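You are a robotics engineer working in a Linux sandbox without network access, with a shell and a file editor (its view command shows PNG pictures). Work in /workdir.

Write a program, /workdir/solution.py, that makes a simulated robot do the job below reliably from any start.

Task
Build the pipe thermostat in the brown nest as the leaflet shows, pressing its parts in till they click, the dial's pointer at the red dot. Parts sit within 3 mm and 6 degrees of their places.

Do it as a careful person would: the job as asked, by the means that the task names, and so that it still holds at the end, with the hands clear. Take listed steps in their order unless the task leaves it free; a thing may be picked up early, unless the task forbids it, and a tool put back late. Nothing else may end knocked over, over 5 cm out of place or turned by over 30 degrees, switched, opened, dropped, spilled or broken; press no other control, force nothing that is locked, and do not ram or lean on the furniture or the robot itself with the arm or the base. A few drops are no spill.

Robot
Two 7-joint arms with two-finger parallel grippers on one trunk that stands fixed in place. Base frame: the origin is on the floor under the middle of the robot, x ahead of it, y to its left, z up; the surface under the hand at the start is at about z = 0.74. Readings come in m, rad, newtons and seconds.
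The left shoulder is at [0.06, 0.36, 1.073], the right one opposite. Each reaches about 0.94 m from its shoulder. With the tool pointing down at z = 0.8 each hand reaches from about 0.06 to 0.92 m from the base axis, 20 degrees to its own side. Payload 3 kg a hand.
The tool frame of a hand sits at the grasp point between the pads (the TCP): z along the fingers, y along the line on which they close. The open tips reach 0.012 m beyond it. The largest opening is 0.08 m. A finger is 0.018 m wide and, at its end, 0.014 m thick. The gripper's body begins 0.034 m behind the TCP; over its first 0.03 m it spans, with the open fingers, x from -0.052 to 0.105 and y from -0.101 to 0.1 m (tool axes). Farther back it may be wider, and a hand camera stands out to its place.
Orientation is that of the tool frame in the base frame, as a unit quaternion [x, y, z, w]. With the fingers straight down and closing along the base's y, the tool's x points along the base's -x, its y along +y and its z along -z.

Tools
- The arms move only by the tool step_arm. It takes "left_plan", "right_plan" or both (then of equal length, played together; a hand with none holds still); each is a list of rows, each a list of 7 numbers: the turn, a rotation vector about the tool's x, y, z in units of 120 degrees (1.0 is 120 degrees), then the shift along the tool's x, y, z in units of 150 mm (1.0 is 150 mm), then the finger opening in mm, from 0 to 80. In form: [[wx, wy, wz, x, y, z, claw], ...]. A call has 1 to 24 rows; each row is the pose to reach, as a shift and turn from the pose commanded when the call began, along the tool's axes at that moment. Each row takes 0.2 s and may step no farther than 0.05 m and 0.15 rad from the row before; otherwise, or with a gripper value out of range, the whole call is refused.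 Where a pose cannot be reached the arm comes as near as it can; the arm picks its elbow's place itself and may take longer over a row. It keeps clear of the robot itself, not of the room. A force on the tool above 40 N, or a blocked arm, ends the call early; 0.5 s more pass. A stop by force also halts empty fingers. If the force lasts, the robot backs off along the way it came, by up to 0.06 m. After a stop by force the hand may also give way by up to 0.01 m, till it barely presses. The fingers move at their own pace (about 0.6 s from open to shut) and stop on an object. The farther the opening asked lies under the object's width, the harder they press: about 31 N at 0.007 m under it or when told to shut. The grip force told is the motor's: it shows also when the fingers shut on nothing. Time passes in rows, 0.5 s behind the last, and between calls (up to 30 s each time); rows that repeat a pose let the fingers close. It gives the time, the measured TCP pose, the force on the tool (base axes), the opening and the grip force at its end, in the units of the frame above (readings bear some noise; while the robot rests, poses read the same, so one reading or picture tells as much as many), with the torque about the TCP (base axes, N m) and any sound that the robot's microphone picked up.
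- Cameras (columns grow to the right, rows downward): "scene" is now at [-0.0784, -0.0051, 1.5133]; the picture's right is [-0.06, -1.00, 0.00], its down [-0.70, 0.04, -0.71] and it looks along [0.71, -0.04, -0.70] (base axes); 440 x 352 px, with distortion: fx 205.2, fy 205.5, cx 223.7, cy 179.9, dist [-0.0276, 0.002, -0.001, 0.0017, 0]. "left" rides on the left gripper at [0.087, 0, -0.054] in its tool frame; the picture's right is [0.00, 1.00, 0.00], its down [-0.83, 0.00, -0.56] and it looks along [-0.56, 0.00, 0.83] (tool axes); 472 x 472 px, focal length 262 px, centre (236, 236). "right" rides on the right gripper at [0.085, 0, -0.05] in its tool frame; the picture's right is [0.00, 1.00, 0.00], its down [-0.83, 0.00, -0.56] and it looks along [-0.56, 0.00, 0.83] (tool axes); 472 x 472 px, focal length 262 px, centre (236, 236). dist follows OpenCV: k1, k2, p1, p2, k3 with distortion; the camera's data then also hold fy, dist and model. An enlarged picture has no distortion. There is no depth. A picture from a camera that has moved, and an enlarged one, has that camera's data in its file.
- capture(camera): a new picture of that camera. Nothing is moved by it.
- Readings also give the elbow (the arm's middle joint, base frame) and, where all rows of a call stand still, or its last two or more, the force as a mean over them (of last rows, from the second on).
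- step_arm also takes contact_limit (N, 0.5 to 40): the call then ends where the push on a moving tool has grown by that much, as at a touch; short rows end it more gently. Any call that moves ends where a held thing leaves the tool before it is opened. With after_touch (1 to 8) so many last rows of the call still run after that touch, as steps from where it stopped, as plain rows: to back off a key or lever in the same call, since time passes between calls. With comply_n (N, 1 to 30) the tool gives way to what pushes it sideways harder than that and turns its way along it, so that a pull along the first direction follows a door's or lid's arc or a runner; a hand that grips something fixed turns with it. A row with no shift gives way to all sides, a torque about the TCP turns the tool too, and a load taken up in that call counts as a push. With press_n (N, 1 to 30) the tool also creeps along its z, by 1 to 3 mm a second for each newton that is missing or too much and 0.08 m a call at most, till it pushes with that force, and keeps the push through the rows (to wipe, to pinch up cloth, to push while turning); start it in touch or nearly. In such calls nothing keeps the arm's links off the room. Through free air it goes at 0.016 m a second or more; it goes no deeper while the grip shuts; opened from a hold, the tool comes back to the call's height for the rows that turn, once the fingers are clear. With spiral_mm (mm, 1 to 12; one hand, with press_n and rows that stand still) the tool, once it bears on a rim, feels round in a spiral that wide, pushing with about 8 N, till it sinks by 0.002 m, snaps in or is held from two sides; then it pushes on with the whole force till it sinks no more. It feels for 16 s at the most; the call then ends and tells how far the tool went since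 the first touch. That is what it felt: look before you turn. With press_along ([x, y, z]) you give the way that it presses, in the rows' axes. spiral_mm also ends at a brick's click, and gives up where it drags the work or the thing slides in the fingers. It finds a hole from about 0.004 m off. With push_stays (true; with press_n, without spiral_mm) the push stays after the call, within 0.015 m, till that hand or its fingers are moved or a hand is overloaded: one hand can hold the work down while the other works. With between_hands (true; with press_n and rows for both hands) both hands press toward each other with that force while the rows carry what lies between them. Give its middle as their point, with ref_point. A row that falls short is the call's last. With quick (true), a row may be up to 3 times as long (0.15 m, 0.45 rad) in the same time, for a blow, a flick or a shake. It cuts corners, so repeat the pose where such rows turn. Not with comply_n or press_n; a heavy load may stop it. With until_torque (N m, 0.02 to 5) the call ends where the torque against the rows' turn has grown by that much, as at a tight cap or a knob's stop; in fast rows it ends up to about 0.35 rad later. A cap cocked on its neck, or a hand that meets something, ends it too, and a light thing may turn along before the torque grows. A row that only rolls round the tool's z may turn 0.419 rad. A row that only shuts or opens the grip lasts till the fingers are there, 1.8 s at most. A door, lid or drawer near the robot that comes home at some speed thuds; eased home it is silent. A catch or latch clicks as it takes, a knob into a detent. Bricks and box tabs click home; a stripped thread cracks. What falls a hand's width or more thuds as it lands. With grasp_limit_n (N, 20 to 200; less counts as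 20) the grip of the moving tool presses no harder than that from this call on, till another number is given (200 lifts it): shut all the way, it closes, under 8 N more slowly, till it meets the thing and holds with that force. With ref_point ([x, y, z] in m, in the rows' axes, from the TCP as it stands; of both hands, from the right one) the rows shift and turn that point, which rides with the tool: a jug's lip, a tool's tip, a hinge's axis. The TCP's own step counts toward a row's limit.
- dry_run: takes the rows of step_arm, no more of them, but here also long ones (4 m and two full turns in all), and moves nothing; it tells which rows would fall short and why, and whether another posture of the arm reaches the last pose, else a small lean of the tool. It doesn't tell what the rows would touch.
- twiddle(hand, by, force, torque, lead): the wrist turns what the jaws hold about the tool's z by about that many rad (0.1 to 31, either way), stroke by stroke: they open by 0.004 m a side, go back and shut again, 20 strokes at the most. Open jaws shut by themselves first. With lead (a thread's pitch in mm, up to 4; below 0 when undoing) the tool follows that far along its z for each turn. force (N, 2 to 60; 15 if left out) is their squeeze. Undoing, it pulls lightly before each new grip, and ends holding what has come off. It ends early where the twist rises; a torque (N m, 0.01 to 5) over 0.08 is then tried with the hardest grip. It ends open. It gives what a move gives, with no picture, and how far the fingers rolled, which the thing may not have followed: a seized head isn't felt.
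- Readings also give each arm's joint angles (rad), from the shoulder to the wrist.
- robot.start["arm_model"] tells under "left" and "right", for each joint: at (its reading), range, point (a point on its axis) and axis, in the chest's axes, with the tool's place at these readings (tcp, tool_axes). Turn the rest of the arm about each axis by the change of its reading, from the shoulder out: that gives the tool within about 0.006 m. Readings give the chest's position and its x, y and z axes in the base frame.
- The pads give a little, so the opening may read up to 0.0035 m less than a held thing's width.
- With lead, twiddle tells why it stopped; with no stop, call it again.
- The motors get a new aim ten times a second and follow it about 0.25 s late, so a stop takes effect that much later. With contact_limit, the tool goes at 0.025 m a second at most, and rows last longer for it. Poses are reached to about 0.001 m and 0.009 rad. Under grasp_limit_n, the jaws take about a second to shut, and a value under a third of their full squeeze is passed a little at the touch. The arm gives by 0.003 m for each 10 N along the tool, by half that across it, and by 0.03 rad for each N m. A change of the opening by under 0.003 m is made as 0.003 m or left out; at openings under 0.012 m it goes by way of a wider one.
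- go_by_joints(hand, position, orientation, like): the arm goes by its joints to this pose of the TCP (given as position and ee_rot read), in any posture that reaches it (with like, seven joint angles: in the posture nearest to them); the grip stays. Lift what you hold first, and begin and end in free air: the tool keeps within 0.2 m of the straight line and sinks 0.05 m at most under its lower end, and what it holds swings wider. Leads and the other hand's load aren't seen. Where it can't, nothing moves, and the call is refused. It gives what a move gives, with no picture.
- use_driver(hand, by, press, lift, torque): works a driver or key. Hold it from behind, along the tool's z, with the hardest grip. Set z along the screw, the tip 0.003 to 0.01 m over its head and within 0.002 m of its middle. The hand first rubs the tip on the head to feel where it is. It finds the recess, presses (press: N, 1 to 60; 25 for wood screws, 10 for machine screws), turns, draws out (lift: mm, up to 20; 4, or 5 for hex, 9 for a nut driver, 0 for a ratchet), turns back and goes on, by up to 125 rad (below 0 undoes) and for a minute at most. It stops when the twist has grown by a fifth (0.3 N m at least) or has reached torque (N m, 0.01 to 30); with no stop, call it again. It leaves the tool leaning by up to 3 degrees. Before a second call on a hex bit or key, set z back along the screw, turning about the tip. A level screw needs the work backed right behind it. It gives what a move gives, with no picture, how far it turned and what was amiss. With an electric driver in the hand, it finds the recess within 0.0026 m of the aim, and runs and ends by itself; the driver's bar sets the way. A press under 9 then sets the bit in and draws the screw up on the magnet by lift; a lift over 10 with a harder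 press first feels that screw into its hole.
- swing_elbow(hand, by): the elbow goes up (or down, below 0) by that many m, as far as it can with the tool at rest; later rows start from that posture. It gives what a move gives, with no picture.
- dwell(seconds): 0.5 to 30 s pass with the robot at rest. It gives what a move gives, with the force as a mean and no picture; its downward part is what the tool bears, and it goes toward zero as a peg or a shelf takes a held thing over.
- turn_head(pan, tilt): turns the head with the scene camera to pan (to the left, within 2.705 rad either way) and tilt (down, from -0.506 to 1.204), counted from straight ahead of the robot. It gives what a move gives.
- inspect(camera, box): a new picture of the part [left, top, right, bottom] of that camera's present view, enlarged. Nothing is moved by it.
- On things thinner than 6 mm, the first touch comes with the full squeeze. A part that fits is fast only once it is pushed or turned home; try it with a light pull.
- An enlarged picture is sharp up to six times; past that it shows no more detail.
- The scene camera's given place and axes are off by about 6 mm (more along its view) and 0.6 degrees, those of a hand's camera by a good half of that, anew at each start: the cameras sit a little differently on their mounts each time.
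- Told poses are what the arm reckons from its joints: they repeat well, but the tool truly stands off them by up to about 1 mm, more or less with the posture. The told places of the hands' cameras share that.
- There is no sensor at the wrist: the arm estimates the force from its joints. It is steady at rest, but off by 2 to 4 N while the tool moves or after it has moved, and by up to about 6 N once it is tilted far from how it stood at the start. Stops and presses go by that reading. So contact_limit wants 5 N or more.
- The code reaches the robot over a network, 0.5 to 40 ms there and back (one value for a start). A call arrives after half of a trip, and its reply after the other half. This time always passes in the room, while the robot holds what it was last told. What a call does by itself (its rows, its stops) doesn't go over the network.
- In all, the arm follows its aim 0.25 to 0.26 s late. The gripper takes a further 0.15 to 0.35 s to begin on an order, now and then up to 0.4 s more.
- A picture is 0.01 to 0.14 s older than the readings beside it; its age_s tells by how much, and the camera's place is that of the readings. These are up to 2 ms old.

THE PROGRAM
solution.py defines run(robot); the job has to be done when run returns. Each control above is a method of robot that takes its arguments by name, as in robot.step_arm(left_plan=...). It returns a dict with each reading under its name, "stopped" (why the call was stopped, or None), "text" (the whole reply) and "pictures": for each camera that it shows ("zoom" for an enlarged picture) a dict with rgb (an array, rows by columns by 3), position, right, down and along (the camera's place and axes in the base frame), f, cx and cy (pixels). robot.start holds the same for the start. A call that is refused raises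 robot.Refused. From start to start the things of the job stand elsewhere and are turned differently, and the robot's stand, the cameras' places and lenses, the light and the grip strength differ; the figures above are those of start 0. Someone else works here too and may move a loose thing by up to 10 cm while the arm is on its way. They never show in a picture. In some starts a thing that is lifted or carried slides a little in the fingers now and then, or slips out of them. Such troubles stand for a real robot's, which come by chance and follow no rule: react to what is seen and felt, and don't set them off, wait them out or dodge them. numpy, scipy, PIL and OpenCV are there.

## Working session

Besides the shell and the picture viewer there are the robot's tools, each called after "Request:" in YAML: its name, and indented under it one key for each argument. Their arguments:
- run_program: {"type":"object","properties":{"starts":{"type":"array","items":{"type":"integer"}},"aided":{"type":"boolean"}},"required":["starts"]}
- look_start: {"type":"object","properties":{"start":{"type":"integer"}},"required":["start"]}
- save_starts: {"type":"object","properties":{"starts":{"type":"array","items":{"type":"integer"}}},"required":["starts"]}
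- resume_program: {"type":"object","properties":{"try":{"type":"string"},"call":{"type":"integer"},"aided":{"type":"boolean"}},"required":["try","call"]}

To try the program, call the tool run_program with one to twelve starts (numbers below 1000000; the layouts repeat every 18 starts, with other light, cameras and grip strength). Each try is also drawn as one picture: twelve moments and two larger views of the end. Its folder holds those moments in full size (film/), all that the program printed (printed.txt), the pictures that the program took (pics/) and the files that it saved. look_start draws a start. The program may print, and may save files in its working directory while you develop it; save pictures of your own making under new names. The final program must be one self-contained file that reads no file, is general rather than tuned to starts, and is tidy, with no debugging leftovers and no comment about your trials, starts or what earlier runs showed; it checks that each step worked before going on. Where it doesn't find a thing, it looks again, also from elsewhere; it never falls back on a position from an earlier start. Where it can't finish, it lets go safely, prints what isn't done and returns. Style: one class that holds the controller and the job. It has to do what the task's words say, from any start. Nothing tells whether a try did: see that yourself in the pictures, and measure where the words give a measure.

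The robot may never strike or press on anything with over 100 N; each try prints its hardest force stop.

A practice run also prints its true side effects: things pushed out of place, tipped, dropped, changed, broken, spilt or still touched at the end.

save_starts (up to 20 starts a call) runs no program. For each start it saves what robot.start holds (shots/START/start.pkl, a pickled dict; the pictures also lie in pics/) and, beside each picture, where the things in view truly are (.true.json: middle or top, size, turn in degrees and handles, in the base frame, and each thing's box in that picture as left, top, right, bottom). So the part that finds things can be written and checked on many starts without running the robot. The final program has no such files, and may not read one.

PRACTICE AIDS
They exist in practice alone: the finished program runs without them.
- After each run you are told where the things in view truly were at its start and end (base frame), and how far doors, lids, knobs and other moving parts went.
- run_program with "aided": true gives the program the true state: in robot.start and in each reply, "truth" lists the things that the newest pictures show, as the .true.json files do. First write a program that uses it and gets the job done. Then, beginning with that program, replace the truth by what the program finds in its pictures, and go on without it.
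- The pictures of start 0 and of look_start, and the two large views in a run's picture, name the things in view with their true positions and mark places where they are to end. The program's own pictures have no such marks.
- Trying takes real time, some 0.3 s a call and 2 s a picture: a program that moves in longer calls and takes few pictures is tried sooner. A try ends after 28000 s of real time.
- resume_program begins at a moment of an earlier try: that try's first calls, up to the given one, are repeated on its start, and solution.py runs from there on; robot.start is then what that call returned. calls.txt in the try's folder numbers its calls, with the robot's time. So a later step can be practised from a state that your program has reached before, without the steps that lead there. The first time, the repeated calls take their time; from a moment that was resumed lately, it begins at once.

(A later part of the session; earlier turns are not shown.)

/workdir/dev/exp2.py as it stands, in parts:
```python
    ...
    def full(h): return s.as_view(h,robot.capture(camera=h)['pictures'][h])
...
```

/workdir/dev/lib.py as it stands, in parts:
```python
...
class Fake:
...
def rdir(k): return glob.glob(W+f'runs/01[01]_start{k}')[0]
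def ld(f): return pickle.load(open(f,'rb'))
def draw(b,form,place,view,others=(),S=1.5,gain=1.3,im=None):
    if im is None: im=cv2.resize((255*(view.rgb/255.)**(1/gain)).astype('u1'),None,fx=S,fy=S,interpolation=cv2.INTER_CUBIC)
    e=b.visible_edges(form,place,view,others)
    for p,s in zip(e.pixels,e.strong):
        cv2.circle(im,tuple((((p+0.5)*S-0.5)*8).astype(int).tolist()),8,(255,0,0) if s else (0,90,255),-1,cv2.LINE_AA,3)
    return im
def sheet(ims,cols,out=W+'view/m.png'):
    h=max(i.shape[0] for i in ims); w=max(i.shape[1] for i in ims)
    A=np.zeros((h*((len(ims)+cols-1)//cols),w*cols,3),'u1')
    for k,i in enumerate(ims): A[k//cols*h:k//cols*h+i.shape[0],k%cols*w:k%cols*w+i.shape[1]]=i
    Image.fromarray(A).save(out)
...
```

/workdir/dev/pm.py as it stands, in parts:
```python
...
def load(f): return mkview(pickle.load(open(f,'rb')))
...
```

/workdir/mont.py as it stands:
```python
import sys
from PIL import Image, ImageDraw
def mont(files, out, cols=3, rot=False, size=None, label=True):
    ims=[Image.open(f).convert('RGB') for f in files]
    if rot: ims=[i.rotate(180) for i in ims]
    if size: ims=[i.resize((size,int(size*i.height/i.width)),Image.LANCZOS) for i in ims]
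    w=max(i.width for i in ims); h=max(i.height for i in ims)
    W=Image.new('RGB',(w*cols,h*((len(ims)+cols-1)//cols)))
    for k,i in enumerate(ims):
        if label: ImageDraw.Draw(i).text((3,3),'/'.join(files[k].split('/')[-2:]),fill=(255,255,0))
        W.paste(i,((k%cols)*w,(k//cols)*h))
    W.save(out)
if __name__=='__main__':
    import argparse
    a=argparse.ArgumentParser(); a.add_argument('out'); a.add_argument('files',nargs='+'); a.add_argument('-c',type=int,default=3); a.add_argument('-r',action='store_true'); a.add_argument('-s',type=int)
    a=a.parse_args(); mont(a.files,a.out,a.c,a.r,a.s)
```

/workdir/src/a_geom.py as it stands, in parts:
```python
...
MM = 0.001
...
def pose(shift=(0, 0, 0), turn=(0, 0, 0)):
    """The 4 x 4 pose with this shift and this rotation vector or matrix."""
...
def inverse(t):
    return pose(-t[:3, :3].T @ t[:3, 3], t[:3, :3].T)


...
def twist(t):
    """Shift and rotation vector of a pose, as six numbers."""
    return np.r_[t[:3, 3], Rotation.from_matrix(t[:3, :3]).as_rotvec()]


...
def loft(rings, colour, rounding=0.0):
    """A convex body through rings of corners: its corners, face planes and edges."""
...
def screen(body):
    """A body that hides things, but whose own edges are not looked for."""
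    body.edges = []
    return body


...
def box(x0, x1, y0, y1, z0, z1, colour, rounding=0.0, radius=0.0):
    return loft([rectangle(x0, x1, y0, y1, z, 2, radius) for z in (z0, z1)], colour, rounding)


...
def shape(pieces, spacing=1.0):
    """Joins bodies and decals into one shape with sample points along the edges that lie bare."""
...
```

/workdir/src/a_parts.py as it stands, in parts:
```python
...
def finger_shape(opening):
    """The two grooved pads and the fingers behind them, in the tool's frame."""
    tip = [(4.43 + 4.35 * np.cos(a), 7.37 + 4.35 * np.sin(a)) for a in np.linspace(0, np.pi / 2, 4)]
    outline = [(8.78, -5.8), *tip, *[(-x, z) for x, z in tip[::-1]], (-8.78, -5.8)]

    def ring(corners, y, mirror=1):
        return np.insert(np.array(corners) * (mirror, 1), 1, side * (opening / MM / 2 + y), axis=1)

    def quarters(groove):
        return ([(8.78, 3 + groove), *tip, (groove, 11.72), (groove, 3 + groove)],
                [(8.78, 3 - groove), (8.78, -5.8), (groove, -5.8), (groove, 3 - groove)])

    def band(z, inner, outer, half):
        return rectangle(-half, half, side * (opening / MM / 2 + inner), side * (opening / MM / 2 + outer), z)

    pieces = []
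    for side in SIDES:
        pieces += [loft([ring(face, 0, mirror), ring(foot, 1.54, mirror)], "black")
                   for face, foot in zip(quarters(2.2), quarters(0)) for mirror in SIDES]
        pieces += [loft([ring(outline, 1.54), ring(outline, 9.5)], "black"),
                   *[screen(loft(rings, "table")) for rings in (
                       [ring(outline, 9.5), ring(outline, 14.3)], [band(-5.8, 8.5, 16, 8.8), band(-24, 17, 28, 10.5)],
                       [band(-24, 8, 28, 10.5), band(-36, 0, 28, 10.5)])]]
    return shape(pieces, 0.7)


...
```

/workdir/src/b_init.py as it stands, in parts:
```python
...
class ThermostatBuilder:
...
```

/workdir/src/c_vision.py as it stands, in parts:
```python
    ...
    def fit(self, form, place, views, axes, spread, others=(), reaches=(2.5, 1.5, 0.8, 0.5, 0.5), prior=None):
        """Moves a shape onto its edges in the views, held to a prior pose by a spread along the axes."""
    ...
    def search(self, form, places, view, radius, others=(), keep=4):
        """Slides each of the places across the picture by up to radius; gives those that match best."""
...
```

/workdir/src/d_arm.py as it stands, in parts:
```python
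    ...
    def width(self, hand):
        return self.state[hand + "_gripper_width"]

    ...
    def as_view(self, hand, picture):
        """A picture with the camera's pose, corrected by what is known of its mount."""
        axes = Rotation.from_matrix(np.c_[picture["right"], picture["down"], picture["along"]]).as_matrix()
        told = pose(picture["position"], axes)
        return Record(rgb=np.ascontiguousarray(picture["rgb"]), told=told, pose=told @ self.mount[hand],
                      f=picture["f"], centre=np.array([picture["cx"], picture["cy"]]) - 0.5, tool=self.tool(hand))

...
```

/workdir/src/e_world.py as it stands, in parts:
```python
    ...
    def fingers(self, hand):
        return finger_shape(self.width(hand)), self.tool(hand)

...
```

```bash
cd /workdir && grep '##' runs/014_start34/log.txt; ls runs/014_start3[234]/cap*.png runs/014_start33/pics; python mont.py view/m.png runs/014_start32/cap1.png runs/014_start32/cap4.png runs/014_start33/cap1.png runs/014_start33/cap4.png $(ls runs/014_start34/cap*.png | sort -V | tail -3) runs/014_start34/map.png -c 4 -s 400
```

```text
## rec 0 nest [0.82  0.033 0.75 ] 0.04 1.00 1.8s
## rec 1 base shell [ 0.802 -0.183  0.75 ] 0.033 0.08 3.1s
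## rec 2 cover [ 0.802 -0.183  0.75 ] 0.035 0.98 1.1s
## rec 3 base shell [0.844 0.337 0.75 ] 0.021 0.52 2.4s
## rec 4 dial [0.844 0.337 0.75 ] 0.051 0.28 0.9s
## rec 5 grommet [0.844 0.337 0.75 ] 0.056 0.38 4.4s
## rec 6 switch [0.664 0.166 0.75 ] 0.016 0.83 1.2s
## rec 7 dial [0.985 0.182 0.75 ] 0.051 0.19 1.4s
## rec 8 terminal block [0.985 0.182 0.75 ] 0.053 0.75 3.2s
## rec 9 dial [ 0.838 -0.315  0.75 ] 0.014 0.87 0.5s
## rec 10 pilot light [0.841 0.238 0.75 ] 0.018 1.00 0.5s
## rec 11 grommet [1.013 0.194 0.75 ] 0.026 0.62 5.5s
## rec 12 base shell [ 0.741 -0.52   0.75 ] 0.071 0.25 1.1s
## rec 13 base shell [ 0.761 -0.587  0.75 ] 0.055 0.35 0.7s
## rec 14 base shell [ 0.811 -0.632  0.75 ] 0.008 0.14 0.7s
## rec 15 base shell [0.849 0.357 0.75 ] 0.025 0.68 0.8s
runs/014_start32/cap1.png
runs/014_start32/cap10.png
runs/014_start32/cap19.png
runs/014_start32/cap26.png
runs/014_start32/cap4.png
runs/014_start33/cap1.png
runs/014_start33/cap10.png
runs/014_start33/cap20.png
runs/014_start33/cap28.png
runs/014_start33/cap4.png
runs/014_start34/cap1.png
runs/014_start34/cap10.png
runs/014_start34/cap20.png
runs/014_start34/cap27.png
runs/014_start34/cap4.png

runs/014_start33/pics:
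000_left.json
000_left.png
000_right.json
000_right.png
000_scene.json
000_scene.png
001_left.json
001_left.png
002_zoom.json
002_zoom.png
003_zoom.json
003_zoom.png
004_right.json
004_right.png
005_zoom.json
005_zoom.png
006_zoom.json
006_zoom.png
011_right.json
011_right.png
012_zoom.json
012_zoom.png
013_zoom.json
013_zoom.png
015_zoom.json
015_zoom.png
016_zoom.json
016_zoom.png
017_zoom.json
017_zoom.png
018_zoom.json
018_zoom.png
019_zoom.json
019_zoom.png
021_zoom.json
021_zoom.png
023_right.json
023_right.png
024_zoom.json
024_zoom.png
025_zoom.json
025_zoom.png
026_zoom.json
026_zoom.png
027_zoom.json
027_zoom.png
033_left.json
033_left.png
034_zoom.json
034_zoom.png
```

View /workdir/view/m.png

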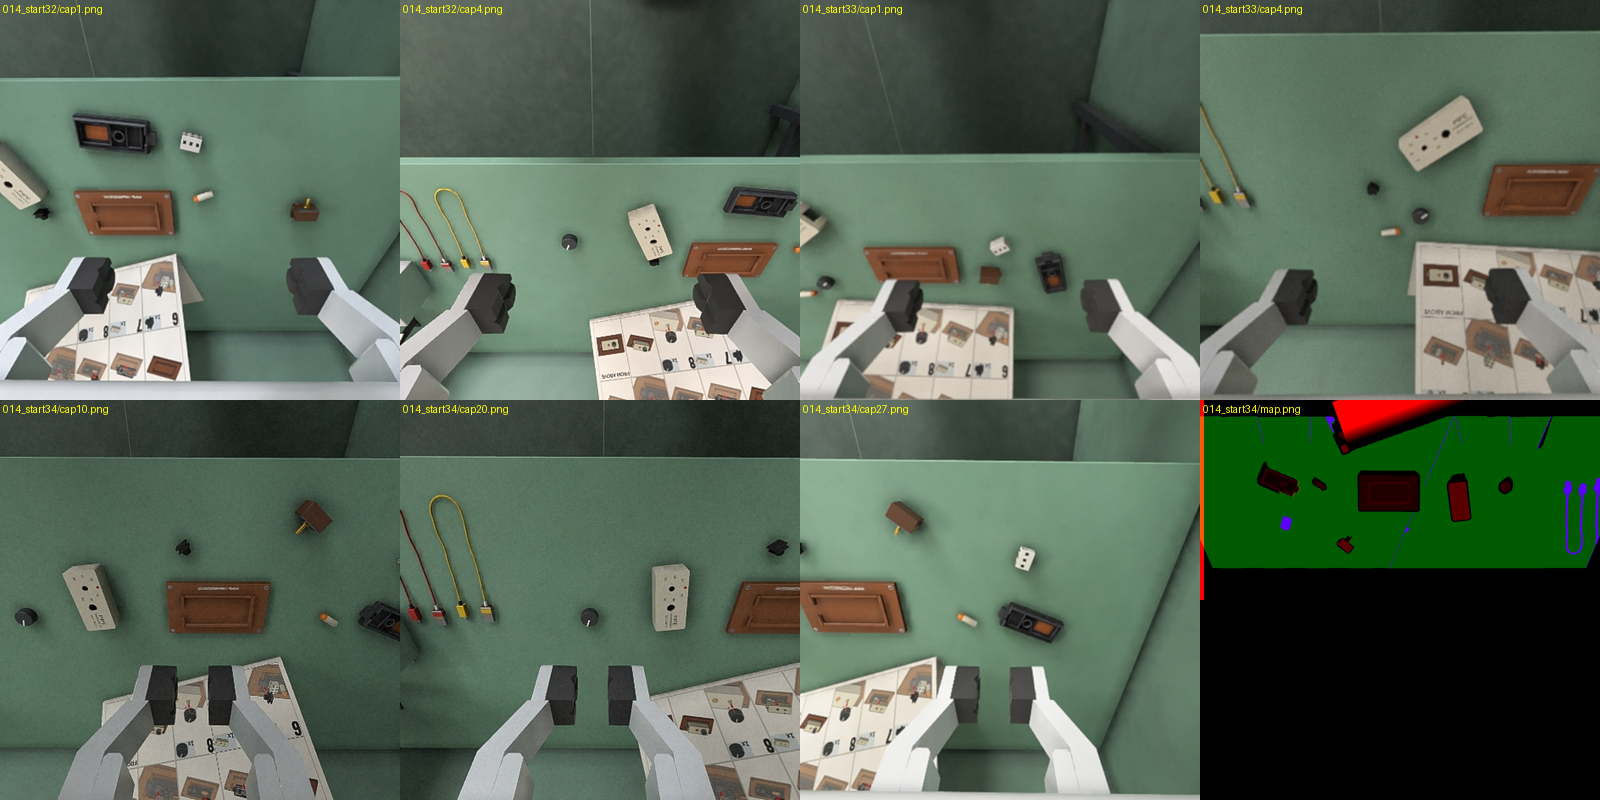

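```bash
cd /workdir && cat dev/t_cal.py; cat runs/014_start33/pics/002*.json
```

```text
from lib import *
out={}
for k in range(18,36):
    d=rdir(k); truth,start=ld(d+'/truth.pkl'); b=ThermostatBuilder(Fake(start)); line=f'{k}'
    for h,sv in (('left','sv2'),('right','sv0')):
        t=time.time()
        full=ld(f'{d}/{sv}.pkl'); zs=[ld(f'{d}/pad_{h}{i}.pkl') for i in (0,1)]
        f=finger_shape(0.08); tool=full.tool
        places=[pose(full.pose[:3,2]*z*MM)@tool for z in range(-15,16,2)]
        p=b.search(f,places,full,0.010,keep=1)[0]
        r=b.fit(f,p,zs,tool[:3,:3],[0.006]*3+[0.005]*3,reaches=(2.5,1.5,1,0.6,0.4,0.3),prior=tool)
        m=inverse(full.told)@tool@inverse(r.place)@full.told; out[k,h]=m
        line+=f'   {np.round(twist(m)*1000,1)} s{r.support:.2f} {time.time()-t:.1f}s'
    print(line)
a=np.array([twist(m) for m in out.values()])*1000; print(a.mean(0),a.std(0))
pickle.dump(out,open('mounts.pkl','wb'))
{"position": [0.4132, 0.2633, 1.0438], "right": [0.0006, 1.0, -0.0002], "down": [0.827, -0.0003, 0.5622], "along": [0.5622, -0.0005, -0.827], "f": 1124.7, "cx": 686.5, "cy": -283.2, "age_s": 0.054}
```

```bash
cd /workdir && cat > dev/t_cal2.py <<'E'
from lib import *
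import json
old=ld('mounts.pkl')
def pic(d,n):
    f=glob.glob(f'{d}/pics/{n:03d}_*.png')[0]; j=json.load(open(f[:-3]+'json')); j['rgb']=np.array(Image.open(f).convert('RGB')); return j
ims=[]
for k in range(18,36):
    d=glob.glob(W+f'runs/01[34]_start{k}')[0]; w=ld(d+'/world.pkl'); b=ThermostatBuilder(Fake(w[3])); line=f'{k}'
    for h,n in (('left',1),('right',4)):
        form,tool=b.fingers(h); view=b.as_view(h,pic(d,n)); views=[b.as_view(h,pic(d,n+i)) for i in (1,2)]
        guess = b.search(form, [pose(view.pose[:3, 2] * k * MM) @ tool for k in range(-17, 18, 2)], view, 0.012)
        r=b.fit(form, guess[0], views, tool[:3, :3], [0.006] * 3 + [0.008] * 3,reaches=(2.5, 1.5, 1, 0.6, 0.4, 0.3), prior=tool)
        m=inverse(view.told)@tool@inverse(r.place)@view.told
        line+=f'   {np.round(twist(m)*1000,1)} d{np.round((twist(m)-twist(old[k,h]))*1000,1)} s{r.support:.2f}'
        if (k,h) in ((32,'left'),(32,'right'),(33,'left'),(23,'left')): ims+=[draw(b,form,r.place,v,S=1.0) for v in views]
    print(line)
sheet(ims,4)
E
cd dev && python t_cal2.py
```

```text
18   [ -0.1  -0.5  -2.1   0.3  -7.5 -10.5] d[ 0.1  0.4 -0.5 -0.1 -6.1 -6.9] s0.66   [ 0.   1.   2.   1.8  1.7 -0.1] d[-0.2  0.2 -0.5  0.4  0.9  0.1] s0.73
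19   [-0.6 -3.6  2.1 -0.1  0.6  0.1] d[-0.1  0.4 -0.  -0.4  1.  -0.4] s0.74   [-0.8 -1.1 -6.1 -1.3  0.9  1.5] d[-1.   0.3  0.6 -0.6 -0.3 -0.7] s0.78
20   [-1.4 -1.6  0.6  1.2  1.3  0.1] d[-0.3  0.2 -0.4  0.7  0.8 -0.9] s0.76   [ 0.8  1.2 -3.9 -0.1  6.7  4.1] d[-0.2 -0.4 -0.  -0.4  2.2  0.1] s0.77
21   [-6.1  0.1  5.1 -2.7 -0.2  1.9] d[-0.2  0.  -0.  -1.3 -0.6 -0.2] s0.75   [ 1.   0.6  2.5 -0.2 -0.8 -6.4] d[-0.3 -0.4  0.8 -0.5  0.4 -1.7] s0.76Traceback (most recent call last):
  File "/workdir/dev/t_cal2.py", line 10, in <module>
    form,tool=b.fingers(h); view=b.as_view(h,pic(d,n)); views=[b.as_view(h,pic(d,n+i)) for i in (1,2)]
                                                                           ~~~^^^^^^^
  File "/workdir/dev/t_cal2.py", line 5, in pic
    f=glob.glob(f'{d}/pics/{n:03d}_*.png')[0]; j=json.load(open(f[:-3]+'json')); j['rgb']=np.array(Image.open(f).convert('RGB')); return j
      ~~~~~~~~~~~~~~~~~~~~~~~~~~~~~~~~~~~~^^^
IndexError: list index out of range
```

View /workdir/view/m.png

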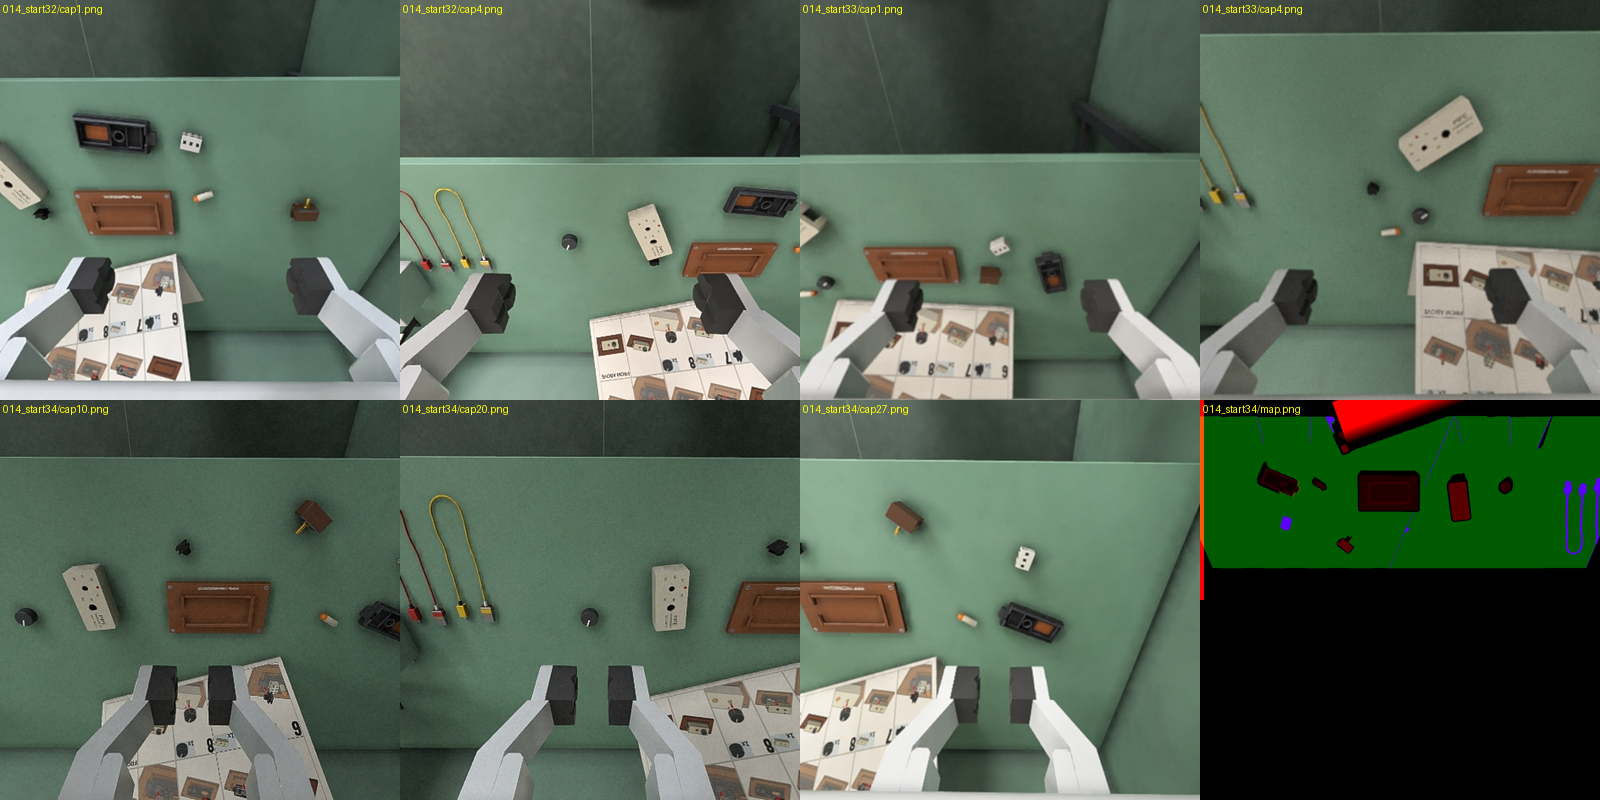

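```bash
cd /workdir/dev && ls ../runs/013_start22/pics | head -20 | tr '\n' ' '; head -8 ../runs/013_start22/log.txt | cut -c1-200; sed -i 's/for k in range(18,36):/for k in range(18,36):\n    if len(glob.glob(W+f"runs\/01[34]_start{k}\/pics\/00[1-6]*png"))<6: print(k,"skip"); continue/' t_cal2.py && python t_cal2.py
```

```text
000_left.json 000_left.png 000_right.json 000_right.png 000_scene.json 000_scene.png 001_left.json 001_left.png 002_zoom.json 002_zoom.png 003_zoom.json 003_zoom.png 004_right.json 004_right.png 005_zoom.json 005_zoom.png 007_zoom.json 007_zoom.png 012_right.json 012_right.png 1 capture {'camera': 'left'}  taken
2 inspect {'camera': 'left', 'box': [39, 289, 179, 429]}  
3 inspect {'camera': 'left', 'box': [301, 289, 441, 429]}  
4 capture {'camera': 'right'}  taken
5 inspect {'camera': 'right', 'box': [51, 279, 183, 411]}  
6 inspect {'camera': 'right', 'box': [301, 279, 433, 411]}  
7 go_by_joints {'hand': 'left', 'position': [0.4, 0.36, 1.0], 'like': [-0.0, -0.561, 0.0, 2.812, 0.0, 0.89, -0.0], 'orientation': [0.0, 1.0, 0.0, 0.0]} -> t7.6 [399.5, 360.0, 999.5] F[0.0, -0.2, 0.1] 
8 step_arm {'right_plan': '5 rows last [0.0, 0.0, 0.0, 0.0, 0.0, 0.0, 14.0]'} -> t9.7 [524.3, -256.2, 1011.5] F[0.9, 0.5, 0.2] w14.3 g0 
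18   [ -0.1  -0.5  -2.1   0.3  -7.5 -10.5] d[ 0.1  0.4 -0.5 -0.1 -6.1 -6.9] s0.66   [ 0.   1.   2.   1.8  1.7 -0.1] d[-0.2  0.2 -0.5  0.4  0.9  0.1] s0.73
19   [-0.6 -3.6  2.1 -0.1  0.6  0.1] d[-0.1  0.4 -0.  -0.4  1.  -0.4] s0.74   [-0.8 -1.1 -6.1 -1.3  0.9  1.5] d[-1.   0.3  0.6 -0.6 -0.3 -0.7] s0.78
20   [-1.4 -1.6  0.6  1.2  1.3  0.1] d[-0.3  0.2 -0.4  0.7  0.8 -0.9] s0.76   [ 0.8  1.2 -3.9 -0.1  6.7  4.1] d[-0.2 -0.4 -0.  -0.4  2.2  0.1] s0.77
21   [-6.1  0.1  5.1 -2.7 -0.2  1.9] d[-0.2  0.  -0.  -1.3 -0.6 -0.2] s0.75   [ 1.   0.6  2.5 -0.2 -0.8 -6.4] d[-0.3 -0.4  0.8 -0.5  0.4 -1.7] s0.76
22 skip
23   [-4.8 -2.1  4.3  0.1  0.6  3.5] d[ 0.2 -0.4  0.5  0.3  1.3  3.1] s0.72   [ 2.5 -2.1  3.7  0.5  8.   9.2] d[-0.  -0.3 -0.4 -0.6  5.2  6.7] s0.67
24   [-0.8 -4.5 -0.5 -0.6 -1.5 -3.1] d[-0.6 -0.2  0.3 -1.3  1.   1.2] s0.70   [ 0.8  3.4  7.6  0.4  4.6 -2.1] d[-0.5 -0.4  0.3 -0.7  3.4  0.7] s0.75
25   [ 1.4  4.3 -2.9  0.5 -2.1 -3. ] d[-0.3  0.2  0.3 -0.3 -0.5 -1.9] s0.74   [ 3.   0.  -3.5  0.3  2.5 -4.3] d[-0.3 -0.2 -0.3 -0.   0.9 -3.5] s0.72
26   [ 3.2  0.4 -1.4  1.2 -0.5  1.1] d[-0.4  0.6  0.1  0.9 -0.1 -0.1] s0.75   [-1.8 -0.1 -9.7 -0.3  2.4 -0.6] d[-0.8 -0.1  0.1 -0.1  1.8  0. ] s0.72
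27   [-2.5  0.9  3.3 -1.9 -1.2 -4. ] d[-0.4 -1.1  0.9 -1.4  6.1  6.6] s0.77   [ 2.1 -1.7 -2.   0.7  1.9 -0.8] d[-0.4 -0.8  0.1  0.4  4.7  5.6] s0.77
28   [-1.4 -0.9 -5.  -1.3 -1.5  1.9] d[0.1 0.6 0.2 0.  0.2 3.7] s0.78   [-2.9  0.1 -2.   0.5 -0.7 -7.9] d[-0.2  0.1  0.1  0.   0.2 -2.8] s0.76
29   [ 1.  -0.8  2.1  3.2 -3.9  0.5] d[0.5 0.2 0.9 2.7 1.8 7.2] s0.76   [ 4.   2.3  0.4  0.3  1.  -0.5] d[-0.3  0.2  0.5 -0.7  0.9  0.6] s0.75
30   [-1.7  0.3 -8.2  1.4 -1.  -1. ] d[-0.4  0.8 -0.2  0.1  0.4 -0.3] s0.76   [-0.4  1.5 -4.3 -1.3 -2.3 -4.4] d[ 0.6 -0.3  0.7 -0.6  0.3  1. ] s0.77
31   [-1.2  1.3  1.5 -1.5  4.3  4.6] d[ 0.1  0.4 -0.5 -1.   5.3  5.3] s0.68   [-6.2 -3.4 -4.2  2.9 -0.3  1.3] d[ 0.8 -0.7 -1.1  1.9 -0.8  0.6] s0.62
32   [-0.3  5.   1.1 -1.6 -3.2 -2.5] d[-0.4 -0.  -0.1 -0.1 -1.2 -0.9] s0.76   [-1.3 -1.5  4.2  1.5  4.1  6.2] d[ 0.3  0.2 -0.9  0.4  4.3  6.2] s0.68
33   [ -1.2 -12.  -16.8   1.1   7.9  16.5] d[-0.9 -4.  -8.3  1.1  7.7 14.4] s0.12   [-1.5 -1.3 -2.1  2.   7.2 11.8] d[-0.5  0.8 -0.7  1.4  4.5  6.1] s0.69
34   [  3.1   1.   -0.2   1.4 -10.5 -14. ] d[ 0.4 -0.2 -0.1 -0.2 -6.4 -6.3] s0.66   [ 2.8  1.7  4.1  2.   1.9 -4.8] d[-0.9  0.  -0.2  1.3  0.8 -1.8] s0.76
35   [ 2.4  1.   4.8 -0.5  2.4  3.4] d[-0.6 -0.1  0.9 -0.1  5.7  7. ] s0.74   [-6.  -3.   6.   3.2 -0.4  3.8] d[ 0.5  0.2 -1.7  3.  -0.   0.2] s0.62
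```

View /workdir/view/m.png

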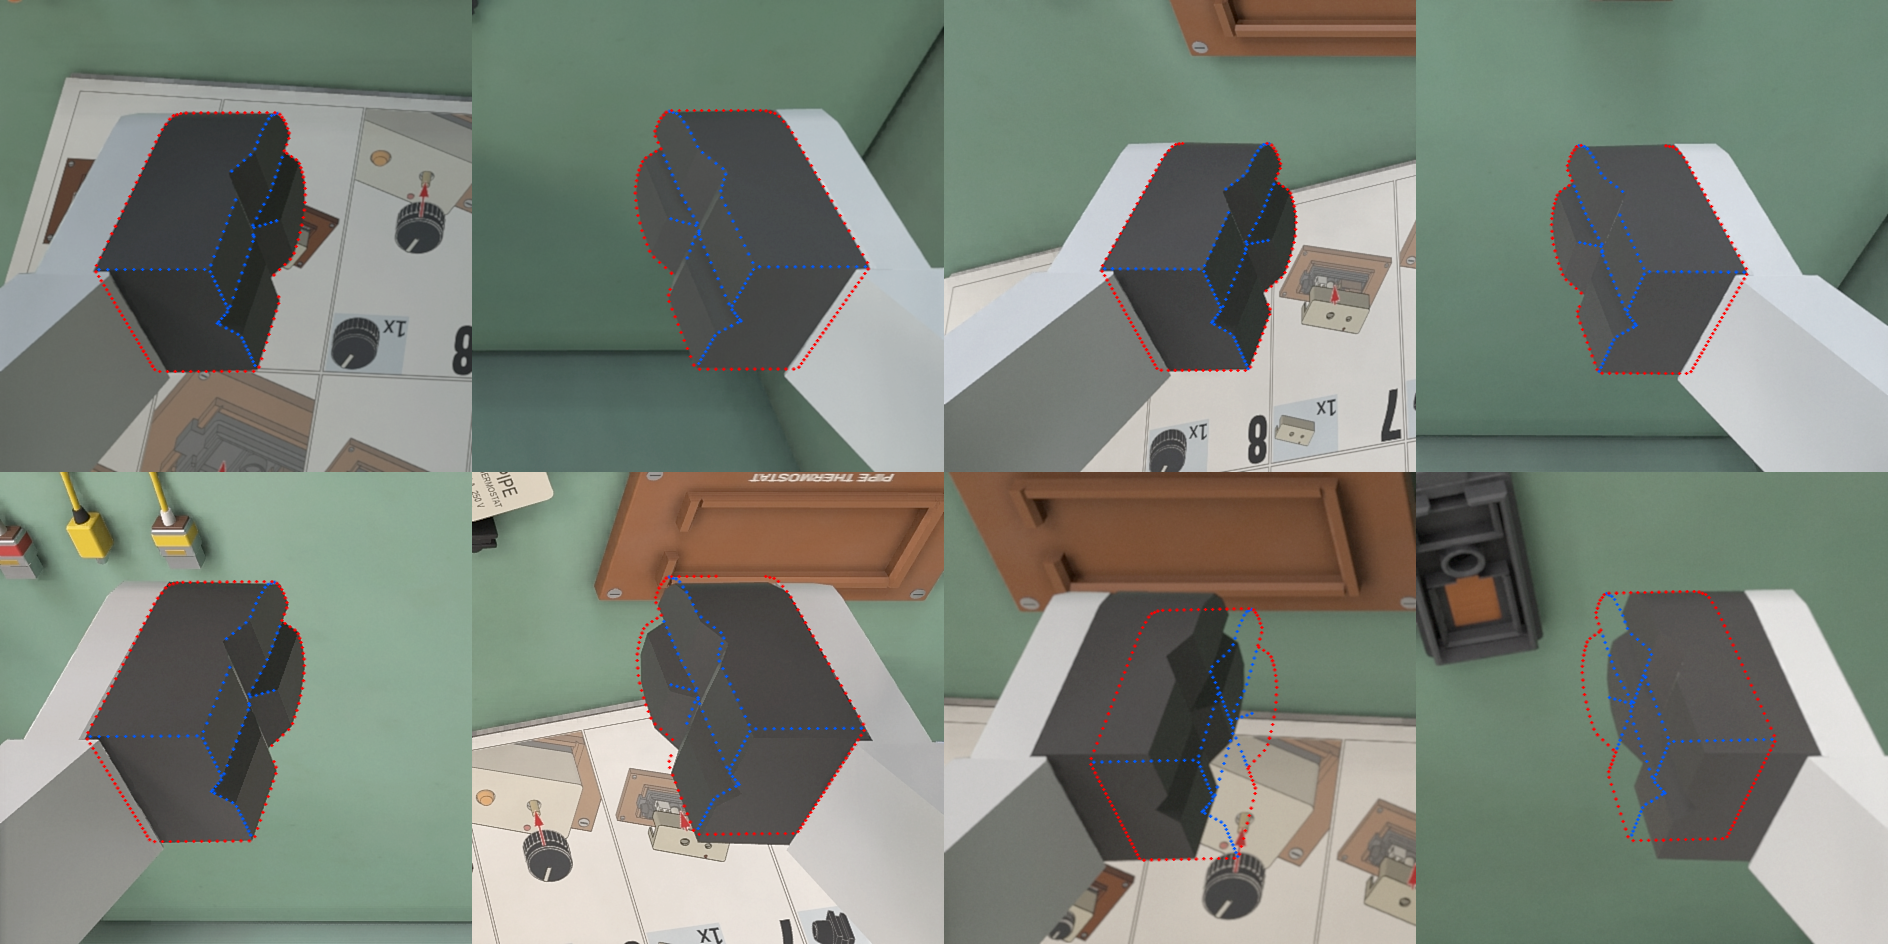

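```bash
cd /workdir/dev && cat > t_cal3.py <<'E'
from lib import *
import json
def pics(d):
    out=[]
    for f in sorted(glob.glob(f'{d}/pics/*.png'))[3:9]:
        j=json.load(open(f[:-3]+'json')); j['rgb']=np.array(Image.open(f).convert('RGB')); out.append(j)
    return out
for k,h in ((32,'right'),(33,'left'),(18,'left'),(34,'left'),(31,'right'),(35,'right'),(23,'right')):
    d=glob.glob(W+f'runs/01[34]_start{k}')[0]; w=ld(d+'/world.pkl'); b=ThermostatBuilder(Fake(w[3])); P=pics(d)[0 if h=='left' else 3:]
    form,tool=b.fingers(h); view=b.as_view(h,P[0]); views=[b.as_view(h,P[i]) for i in (1,2)]
    guess = b.search(form, [pose(view.pose[:3, 2] * k * MM) @ tool for k in range(-17, 18, 2)], view, 0.012)
    print(k,h,'guess',np.round(twist(inverse(tool)@guess[0])*1000,1),'width',b.width(h))
    for sp,reaches in ((0.008,(2.5, 1.5, 1, 0.6, 0.4, 0.3)),(0.05,(2.5, 1.5, 1, 0.6, 0.4, 0.3)),(0.008,(2.5,2.5,2.5,1.5,1.5, 1.5, 1,1,1, 0.6, 0.6,0.4, 0.3))):
        r=b.fit(form, guess[0], views, tool[:3, :3], [0.006] * 3 + [sp] * 3,reaches=reaches, prior=tool)
        m=inverse(view.told)@tool@inverse(r.place)@view.told
        print('   ',np.round(twist(m)*1000,1),'%.2f'%r.support)
    for v in views:
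        r1=b.fit(form,r.place,[v],tool[:3,:3],[0.003]*3+[1e-4]*3,reaches=(1.5,1,0.6,0.4,0.3),prior=r.place)
        print('      one pad',np.round(twist(inverse(r.place)@r1.place)*1000,2)[:3],'%.2f'%r1.support)
E
python t_cal3.py
```

```text
32 right guess [-5.2  1.7 -2.4  0.   0.   0. ] width 0.0801
    [-1.3 -1.5  4.2  1.5  4.1  6.2] 0.68
    [-1.2 -1.7  4.6  1.2 -0.4 -0.3] 0.71
    [-1.3 -1.5  4.2  1.5  4.   6.3] 0.68
      one pad [ 0.    0.   -0.02] 0.79
      one pad [-1.38  0.95  0.8 ] 0.61
33 left guess [-20.    0.    7.4   0.    0.    0. ] width 0.0799
    [ -1.2 -12.  -16.8   1.1   7.9  16.5] 0.12
    [ 10.  -13.1 -18.4   2.6 -45.9  47.2] 0.08
    [ -1.9 -11.3 -15.3   1.    7.4  13.1] 0.12
      one pad [ 0.67  0.33 -0.31] 0.13
      one pad [ 2.01  0.69 -1.44] 0.66
18 left guess [-5.1 -0.   2.5  0.   0.   0. ] width 0.08
    [ -0.1  -0.5  -2.1   0.3  -7.5 -10.5] 0.66
    [  0.4  -0.3  -2.2   1.9 -10.6  -9.1] 0.66
    [ -0.1  -0.5  -2.1   0.3  -7.5 -10.5] 0.66
      one pad [ 0.1   0.04 -0.03] 0.55
      one pad [-0.15  0.08  0.05] 0.77
34 left guess [-0.6 -1.7  0.8  0.   0.   0. ] width 0.0799
    [  3.1   1.   -0.2   1.4 -10.5 -14. ] 0.66
    [  3.9   1.5  -0.4   5.9 -16.7 -10.8] 0.66
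    [  3.1   1.   -0.2   1.3 -10.5 -14. ] 0.66
      one pad [ 0.08  0.04 -0.03] 0.56
      one pad [-0.16  0.08  0.06] 0.76
31 right guess [-9.8  5.4  4.1  0.   0.   0. ] width 0.0801
    [-6.2 -3.4 -4.2  2.9 -0.3  1.3] 0.62
    [ -0.7  -1.2  -8.6  34.8 -35.1   7.5] 0.44
    [-6.8 -3.1 -3.2  1.5  1.2  1.4] 0.78
      one pad [-0.3  -0.12  0.2 ] 0.80
      one pad [ 0.11 -0.06 -0.08] 0.76
35 right guess [-4.   6.5 -4.1  0.   0.   0. ] width 0.0802
    [-6.  -3.   6.   3.2 -0.4  3.8] 0.62
    [ -1.2  -3.2   5.1   3.9 -38.1  16.8] 0.65
    [-6.1 -3.1  6.7  0.2 -2.3  3.3] 0.77
      one pad [-0.15 -0.06  0.09] 0.79
      one pad [-1.59  0.84  1.21] 0.84
23 right guess [-1.7 -3.2 -2.5  0.   0.   0. ] width 0.08
    [ 2.5 -2.1  3.7  0.5  8.   9.2] 0.67
    [ 1.9 -2.5  4.2 -0.8  7.9 -1.1] 0.70
    [ 2.5 -2.1  3.7  0.6  8.1  9.1] 0.67
      one pad [-0.08 -0.05  0.03] 0.78
      one pad [ 0.09 -0.04 -0.03] 0.55
```

```bash
cd /workdir && python - <<'E'
def sub(f,a,b):
    t=open(f).read(); assert t.count(a)==1,(f,a,t.count(a)); open(f,'w').write(t.replace(a,b))
sub('src/a_parts.py','''                   *[screen(loft(rings, "table")) for rings in (
                       [ring(outline, 9.5), ring(outline, 14.3)], [band(-5.8, 8.5, 16, 8.8), band(-24, 17, 28, 10.5)],
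                       [band(-24, 8, 28, 10.5), band(-36, 0, 28, 10.5)])]]''','''                   screen(loft([ring(outline, 9.5), ring(outline, 14.3)], "steel")),
                   screen(loft([band(-5.8, 8.5, 16, 8.8), band(-24, 17, 28, 10.5)], "black")),
                   screen(loft([band(-24, 8, 28, 10.5), band(-36, 0, 28, 10.5)], "steel"))]''')
E
cat > dev/t_cal3.py <<'E'
from lib import *
import json
def pics(d):
    out=[]
    for f in sorted(glob.glob(f'{d}/pics/*.png'))[3:9]:
        j=json.load(open(f[:-3]+'json')); j['rgb']=np.array(Image.open(f).convert('RGB')); out.append(j)
    return out
def cal(b,form,tool,view,views):
    backdrop=[(shape([screen(box(-150,40,-150,150,25,30,'steel')),box(0,1,0,1,26,27,'black')]),tool)]
    fits=[]
    for depth in (-12,-4,4,12):
        guess=b.search(form,[pose(view.pose[:3,2]*(depth+k)*MM)@tool for k in (-3,-1,1,3)],view,0.012,backdrop)[0]
        fits.append(b.fit(form,guess,views,tool[:3,:3],[0.006]*3+[0.008]*3,backdrop,(2.5,2.5,1.5,1.5,1,1,0.6,0.4,0.3),tool))
    r=max(fits,key=lambda f:f.support)
    return twist(inverse(view.told)@tool@inverse(r.place)@view.told)*1000,[round(f.support,2) for f in fits],r
out={}; D=[]
for k in range(18,36):
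    d=glob.glob(W+f'runs/01[34]_start{k}')[0]; w=ld(d+'/world.pkl'); b=ThermostatBuilder(Fake(w[3]))
    for h,sv in (('left','sv2'),('right','sv0')):
        t=time.time(); P=pics(d)[0 if h=='left' else 3:]
        form,tool=b.fingers(h); m,s,r=cal(b,form,tool,b.as_view(h,P[0]),[b.as_view(h,P[i]) for i in (1,2)])
        o=rdir(k); full=ld(f'{o}/{sv}.pkl'); m2,s2,r2=cal(b,finger_shape(.08),full.tool,full,[ld(f'{o}/pad_{h}{i}.pkl') for i in (0,1)])
        out[k,h]=pose(m[:3]/1000,m[3:]/1000); D.append(m-m2)
        print(k,h[0],np.round(m,1),np.round(m-m2,1),np.array(s),np.array(s2),'%.1f'%(time.time()-t))
print(np.mean(D,0),np.std(D,0)); a=np.array([twist(m) for m in out.values()])*1000; print(a.mean(0),a.std(0))
E
cd dev && python t_cal3.py
```

```text
18 l [-0.5 -0.8 -1.6 -0.4 -0.  -3.9] [-0.3  0.1  0.1 -0.8  0.9  0.2] [0.32 0.88 0.88 0.34] [0.25 0.96 0.96 0.32] 0.8
18 r [ 0.1  1.   2.   1.5  1.6 -0. ] [-0.   0.1 -0.4 -0.5 -0.4  0.5] [0.97 0.98 0.98 0.25] [0.98 0.98 0.98 0.31] 0.8
19 l [-0.7 -3.6  2.1  0.4  0.9 -0.2] [-0.2  0.4 -0.  -0.2  1.6 -0.8] [0.87 0.87 0.87 0.22] [0.58 0.91 0.91 0.32] 0.9
19 r [-0.8 -1.1 -6.1 -1.3  0.9  1.5] [-1.   0.3  0.6 -0.  -0.5 -0.7] [0.31 1.   1.   1.  ] [0.23 0.97 0.97 0.97] 0.9
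20 l [-1.5 -1.6  0.6  1.2  1.8 -0.2] [-0.4  0.1 -0.4 -0.3  1.  -1.4] [0.24 0.9  0.9  0.22] [0.2  0.89 0.89 0.3 ] 0.8
20 r [ 0.7  1.2 -3.9  0.1  7.   3.9] [ 0.1 -0.4 -0.  -0.5  0.1  0.8] [0.29 1.   1.   1.  ] [0.28 0.98 0.98 0.98] 0.8
21 l [-6.1  0.1  5.1 -3.1  0.1  1.6] [-0.3  0.1 -0.1 -0.1 -0.2 -0.6] [0.91 0.91 0.3  0.91] [0.93 0.93 0.93 0.93] 0.8
21 r [ 1.   0.6  2.5 -0.3 -0.9 -6.4] [-0.2 -0.4  0.8 -0.5 -0.5 -1.3] [0.97 0.97 0.97 0.29] [0.29 0.98 0.98 0.31] 0.8
22 l [-1.7 -1.5  7.3  0.2  1.  -1.4] [-0.6  1.  -0.3 -0.9  0.2  0.1] [0.89 0.89 0.3  0.89] [0.91 0.91 0.3  0.91] 0.8
22 r [-3.4  0.3  1.2  0.8  0.5  1.6] [ 0.1  0.4 -0.1 -1.8 -1.1  0.6] [0.76 0.98 0.98 0.48] [0.29 1.   1.   0.33] 0.7
23 l [-4.8 -2.1  4.2  0.3  0.7  3.3] [ 0.2 -0.4  0.5  0.7  1.9  2.7] [0.86 0.86 0.23 0.12] [0.9  0.9  0.9  0.35] 0.9
23 r [ 2.4 -2.4  4.1  0.6  4.   1. ] [ 0.1 -0.7  0.1 -1.4 -0.2 -1.1] [0.9  0.9  0.17 0.24] [0.97 0.97 0.97 0.33] 0.8
24 l [-0.8 -4.5 -0.5 -0.3 -1.4 -3.2] [-0.6 -0.2  0.3 -1.5  1.5  1.1] [0.3  0.81 0.81 0.12] [0.28 0.88 0.88 0.32] 0.9
24 r [ 0.8  3.4  7.6  0.1  4.6 -2.2] [-0.2 -0.5  0.3 -1.6  1.   1.9] [0.99 0.99 0.98 0.29] [0.99 0.99 0.33 0.26] 0.9
25 l [ 1.4  4.3 -3.   0.6 -1.7 -3.4] [-0.5  0.1  0.3 -0.6  1.  -2.6] [0.08 0.89 0.89 0.32] [0.09 0.88 0.88 0.39] 0.9
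25 r [ 3.   0.  -3.5  0.2  2.  -4.3] [-0.  -0.2 -0.3 -0.2 -1.1 -2.9] [0.14 0.96 0.96 0.96] [0.28 1.   1.   0.34] 0.9
26 l [ 3.1  0.4 -1.4  1.1  0.   0.4] [-0.6  0.5  0.1  0.7  1.1 -1.1] [0.23 0.84 0.84 0.32] [0.32 0.9  0.9  0.32] 0.8
26 r [-1.8 -0.1 -9.7 -0.1  2.5 -0.7] [-0.7 -0.1  0.1  0.2  1.1  0.3] [0.22 0.32 0.94 0.94] [0.27 0.25 1.   1.  ] 0.8
27 l [-2.5  0.8  3.3 -2.2 -1.4 -4.1] [-0.2 -0.7  0.3  0.5  0.5 -0.4] [0.93 0.93 0.93 0.27] [0.59 0.9  0.9  0.26] 0.8
27 r [ 2.1 -1.7 -2.   0.5  1.9 -0.8] [-0.2 -0.5 -0.4  1.1 -1.  -1.1] [0.3  0.98 0.98 0.34] [0.22 0.91 0.91 0.33] 0.9
28 l [-1.5 -1.  -5.  -1.5 -0.9  1.4] [-0.1  0.7  0.1  0.8  1.6  3.1] [0.04 0.95 0.95 0.95] [0.2  0.27 0.97 0.97] 0.9
28 r [-2.8  0.1 -2.   0.5 -0.8 -7.8] [-0.   0.1  0.1 -0.  -1.  -2.1] [0.29 0.98 0.98 0.35] [0.22 1.   1.   0.32] 0.9
29 l [ 1.  -0.9  2.1  3.  -3.8  0.4] [ 0.2  0.1  0.6 -0.5  1.  -0.5] [0.35 0.87 0.87 0.34] [0.32 0.81 0.81 0.3 ] 0.8
29 r [ 4.   2.2  0.4  0.2  1.2 -0.6] [-0.2  0.1  0.5 -1.3  0.8  0.7] [0.22 0.97 0.97 0.29] [0.53 0.99 0.99 0.3 ] 0.8
30 l [-1.7  0.3 -8.2  1.4 -1.1 -1.1] [-0.5  0.5 -0.1 -2.1  0.9 -0.5] [0.11 0.25 0.98 0.98] [0.12 0.3  0.95 0.95] 0.8
30 r [-0.4  1.4 -4.3 -1.5 -2.3 -4.4] [ 0.7 -0.2  0.7 -0.   0.3  1.2] [0.24 1.   1.   1.  ] [0.2 1.  1.  1. ] 0.8
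31 l [-1.2  1.1  1.8 -1.   0.1 -2.7] [ 0.1  0.2 -0.1 -0.5  1.1 -1.7] [0.29 0.81 0.81 0.26] [0.29 0.89 0.89 0.35] 0.9
31 r [-6.7 -3.1 -3.2  1.4  1.   1.4] [ 0.3 -0.5  0.  -0.7  0.5  0.8] [0.37 1.   1.   0.15] [0.29 0.89 0.89 0.42] 0.9
32 l [-0.3  4.9  1.1 -2.  -3.  -2.7] [-0.5  0.1 -0.2  0.9  0.1 -1.4] [0.23 0.94 0.94 0.26] [0.2  0.98 0.98 0.31] 0.8
32 r [-1.2 -1.7  4.5  0.8 -0.5  0. ] [ 0.3 -0.2 -0.5 -1.2  0.  -0.1] [0.96 0.96 0.96 0.2 ] [0.94 0.94 0.3  0.94] 0.8
33 l [-0.2 -8.2 -8.2 -0.7 -1.4  0.6] [-0.1 -0.1  0.3 -0.2 -0.6 -1.9] [0.15 0.11 0.9  0.14] [0.19 0.26 0.88 0.88] 0.8
33 r [-1.3 -1.8 -1.4 -1.1  1.3  3.8] [-0.3  0.2  0.  -2.5 -1.6 -2.1] [0.96 0.96 0.96 0.27] [0.26 0.97 0.97 0.31] 0.9
34 l [ 2.8  0.8  0.2  2.  -3.9 -7. ] [ 0.  -0.5  0.4 -1.7  0.9  0.9] [0.28 0.93 0.93 0.21] [0.21 0.97 0.97 0.25] 0.8
34 r [ 2.8  1.6  4.1  1.7  1.9 -4.7] [-0.6 -0.  -0.2  0.9 -0.8 -1. ] [1.   1.   1.   0.25] [0.99 0.99 0.34 0.31] 0.8
35 l [ 2.4  1.   4.8 -0.1  2.8  3.3] [-0.5  0.1  0.6 -0.   1.6  1.7] [0.88 0.88 0.32 0.24] [0.84 0.84 0.4  0.34] 0.7
35 r [-6.1 -3.   6.6  0.7 -2.5  3.5] [ 0.2  0.2 -1.   0.8 -0.5 -1. ] [0.99 0.99 0.24 0.15] [0.98 0.98 0.3  0.98] 0.9
[-0.18039884  0.00210727  0.07855095 -0.41496043  0.31985861 -0.26366115] [0.3360451  0.38251633 0.38097034 0.8989054  0.92639561 1.39239292]
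[-0.56362643 -0.37440297  0.04872226  0.11074565  0.34071947 -0.94907041] [2.62755196 2.42773478 4.36230271 1.23351543 2.25784893 3.04078649]
```

```bash
cd /workdir/dev && cat > /tmp/t.py <<'E'
import sys; sys.path.insert(0,'/workdir/dev')
from lib import *
for k in (19,22,30):
    d=glob.glob(W+f'runs/01[34]_start{k}')[0]
    vs=[ld(f) for f in sorted(glob.glob(d+'/cap*.pkl'))]+[ld(f'{rdir(k)}/sv{i}.pkl') for i in range(4) if os.path.exists(f'{rdir(k)}/sv{i}.pkl')]
    for v in sorted(vs,key=lambda v:v.f): 
        t=inverse(v.tool)@v.told; print(k,v.f,np.round(v.tool[:3,3],2),np.round(t[:3,3]*1000,2),np.round(twist(t)[3:]*1000,1))
E
python /tmp/t.py
```

```text
19 262.1 [0.55 0.27 1.08] [ 87.    0.3 -53. ] [-469.2 -467.4 1520.9]
19 262.1 [ 0.69 -0.    1.03] [ 87.53  -0.4  -53.58] [-467.5 -468.  1520.6]
19 262.1 [ 0.69 -0.3   1.03] [ 87.12  -0.99 -53.78] [-467.7 -467.7 1520.6]
19 262.1 [0.69 0.3  1.03] [ 86.91   0.16 -53.43] [-469.3 -466.4 1518.7]
19 262.1 [ 0.67 -0.18  1.05] [ 87.3   -0.57 -53.8 ] [-468.8 -465.9 1519.4]
19 262.1 [ 0.65 -0.33  1.  ] [ 86.92  -1.31 -53.4 ] [-469.5 -465.8 1519.8]
19 262.1 [0.65 0.03 1.  ] [ 86.73   0.58 -53.16] [-468.2 -468.1 1518.8]
19 262.1 [0.65 0.33 1.  ] [ 86.64   0.05 -53.43] [-467.4 -466.2 1518.8]
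19 262.1 [0.58 0.05 1.  ] [ 86.95   0.53 -53.13] [-470.2 -469.9 1519.2]
22 262.1 [0.66 0.14 0.98] [ 86.2   0.3 -53.2] [-467.3 -469.7 1520.2]
22 262.1 [0.69 0.   1.03] [ 86.41   0.61 -53.64] [-467.3 -469.  1519.1]
22 262.1 [ 0.69 -0.3   1.03] [ 86.29   0.73 -53.71] [-466.6 -468.8 1518.8]
22 262.1 [0.69 0.3  1.03] [ 86.75   0.03 -53.42] [-468.4 -469.6 1518.7]
22 262.1 [ 0.52 -0.26  1.01] [ 86.5    0.73 -53.6 ] [-467.4 -468.3 1519.1]
22 262.1 [ 0.65 -0.33  1.  ] [ 86.37   0.78 -53.81] [-469.2 -470.1 1519.7]
22 262.1 [0.65 0.03 1.  ] [ 86.    -0.27 -53.73] [-466.2 -467.3 1521.1]
22 262.1 [0.65 0.33 1.  ] [ 86.08  -0.19 -53.18] [-468.8 -469.8 1520.2]
22 262.1 [0.58 0.05 1.  ] [ 86.42  -0.34 -53.31] [-469.  -469.5 1519.2]
30 262.1 [0.61 0.21 1.01] [ 86.81   0.6  -52.83] [-469.5 -468.  1520.5]
30 262.1 [0.69 0.   1.03] [ 87.54   0.23 -53.41] [-470.4 -468.8 1518.7]
30 262.1 [ 0.69 -0.3   1.03] [ 87.52   0.54 -53.48] [-468.1 -468.  1518.6]
30 262.1 [0.69 0.3  1.03] [ 86.3    0.25 -53.55] [-469.1 -467.  1519.4]
30 262.1 [0.74 0.14 1.04] [ 86.76   0.07 -53.1 ] [-467.8 -468.3 1519.1]
30 262.1 [ 0.74 -0.16  1.04] [ 87.32   0.37 -53.49] [-468.6 -468.8 1520.2]
30 262.1 [ 0.66 -0.42  1.  ] [ 87.46  -0.1  -53.27] [-468.8 -466.6 1519.2]
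30 262.1 [ 0.57 -0.29  0.99] [ 87.5   0.2 -53.8] [-468.5 -467.9 1519.1]
30 262.1 [ 0.62 -0.    0.94] [ 86.5    0.5  -53.26] [-468.9 -469.5 1519.5]
30 262.1 [ 0.66 -0.33  1.  ] [ 87.32   0.66 -53.32] [-468.7 -466.6 1519.5]
30 262.1 [0.65 0.03 1.  ] [ 86.45   0.33 -53.52] [-469.1 -469.1 1518.2]
30 262.1 [0.66 0.33 1.  ] [ 86.37   0.31 -53.56] [-469.7 -468.2 1518.8]
30 262.1 [0.58 0.05 1.  ] [ 86.59   0.47 -52.99] [-470.3 -469.  1520.2]
```

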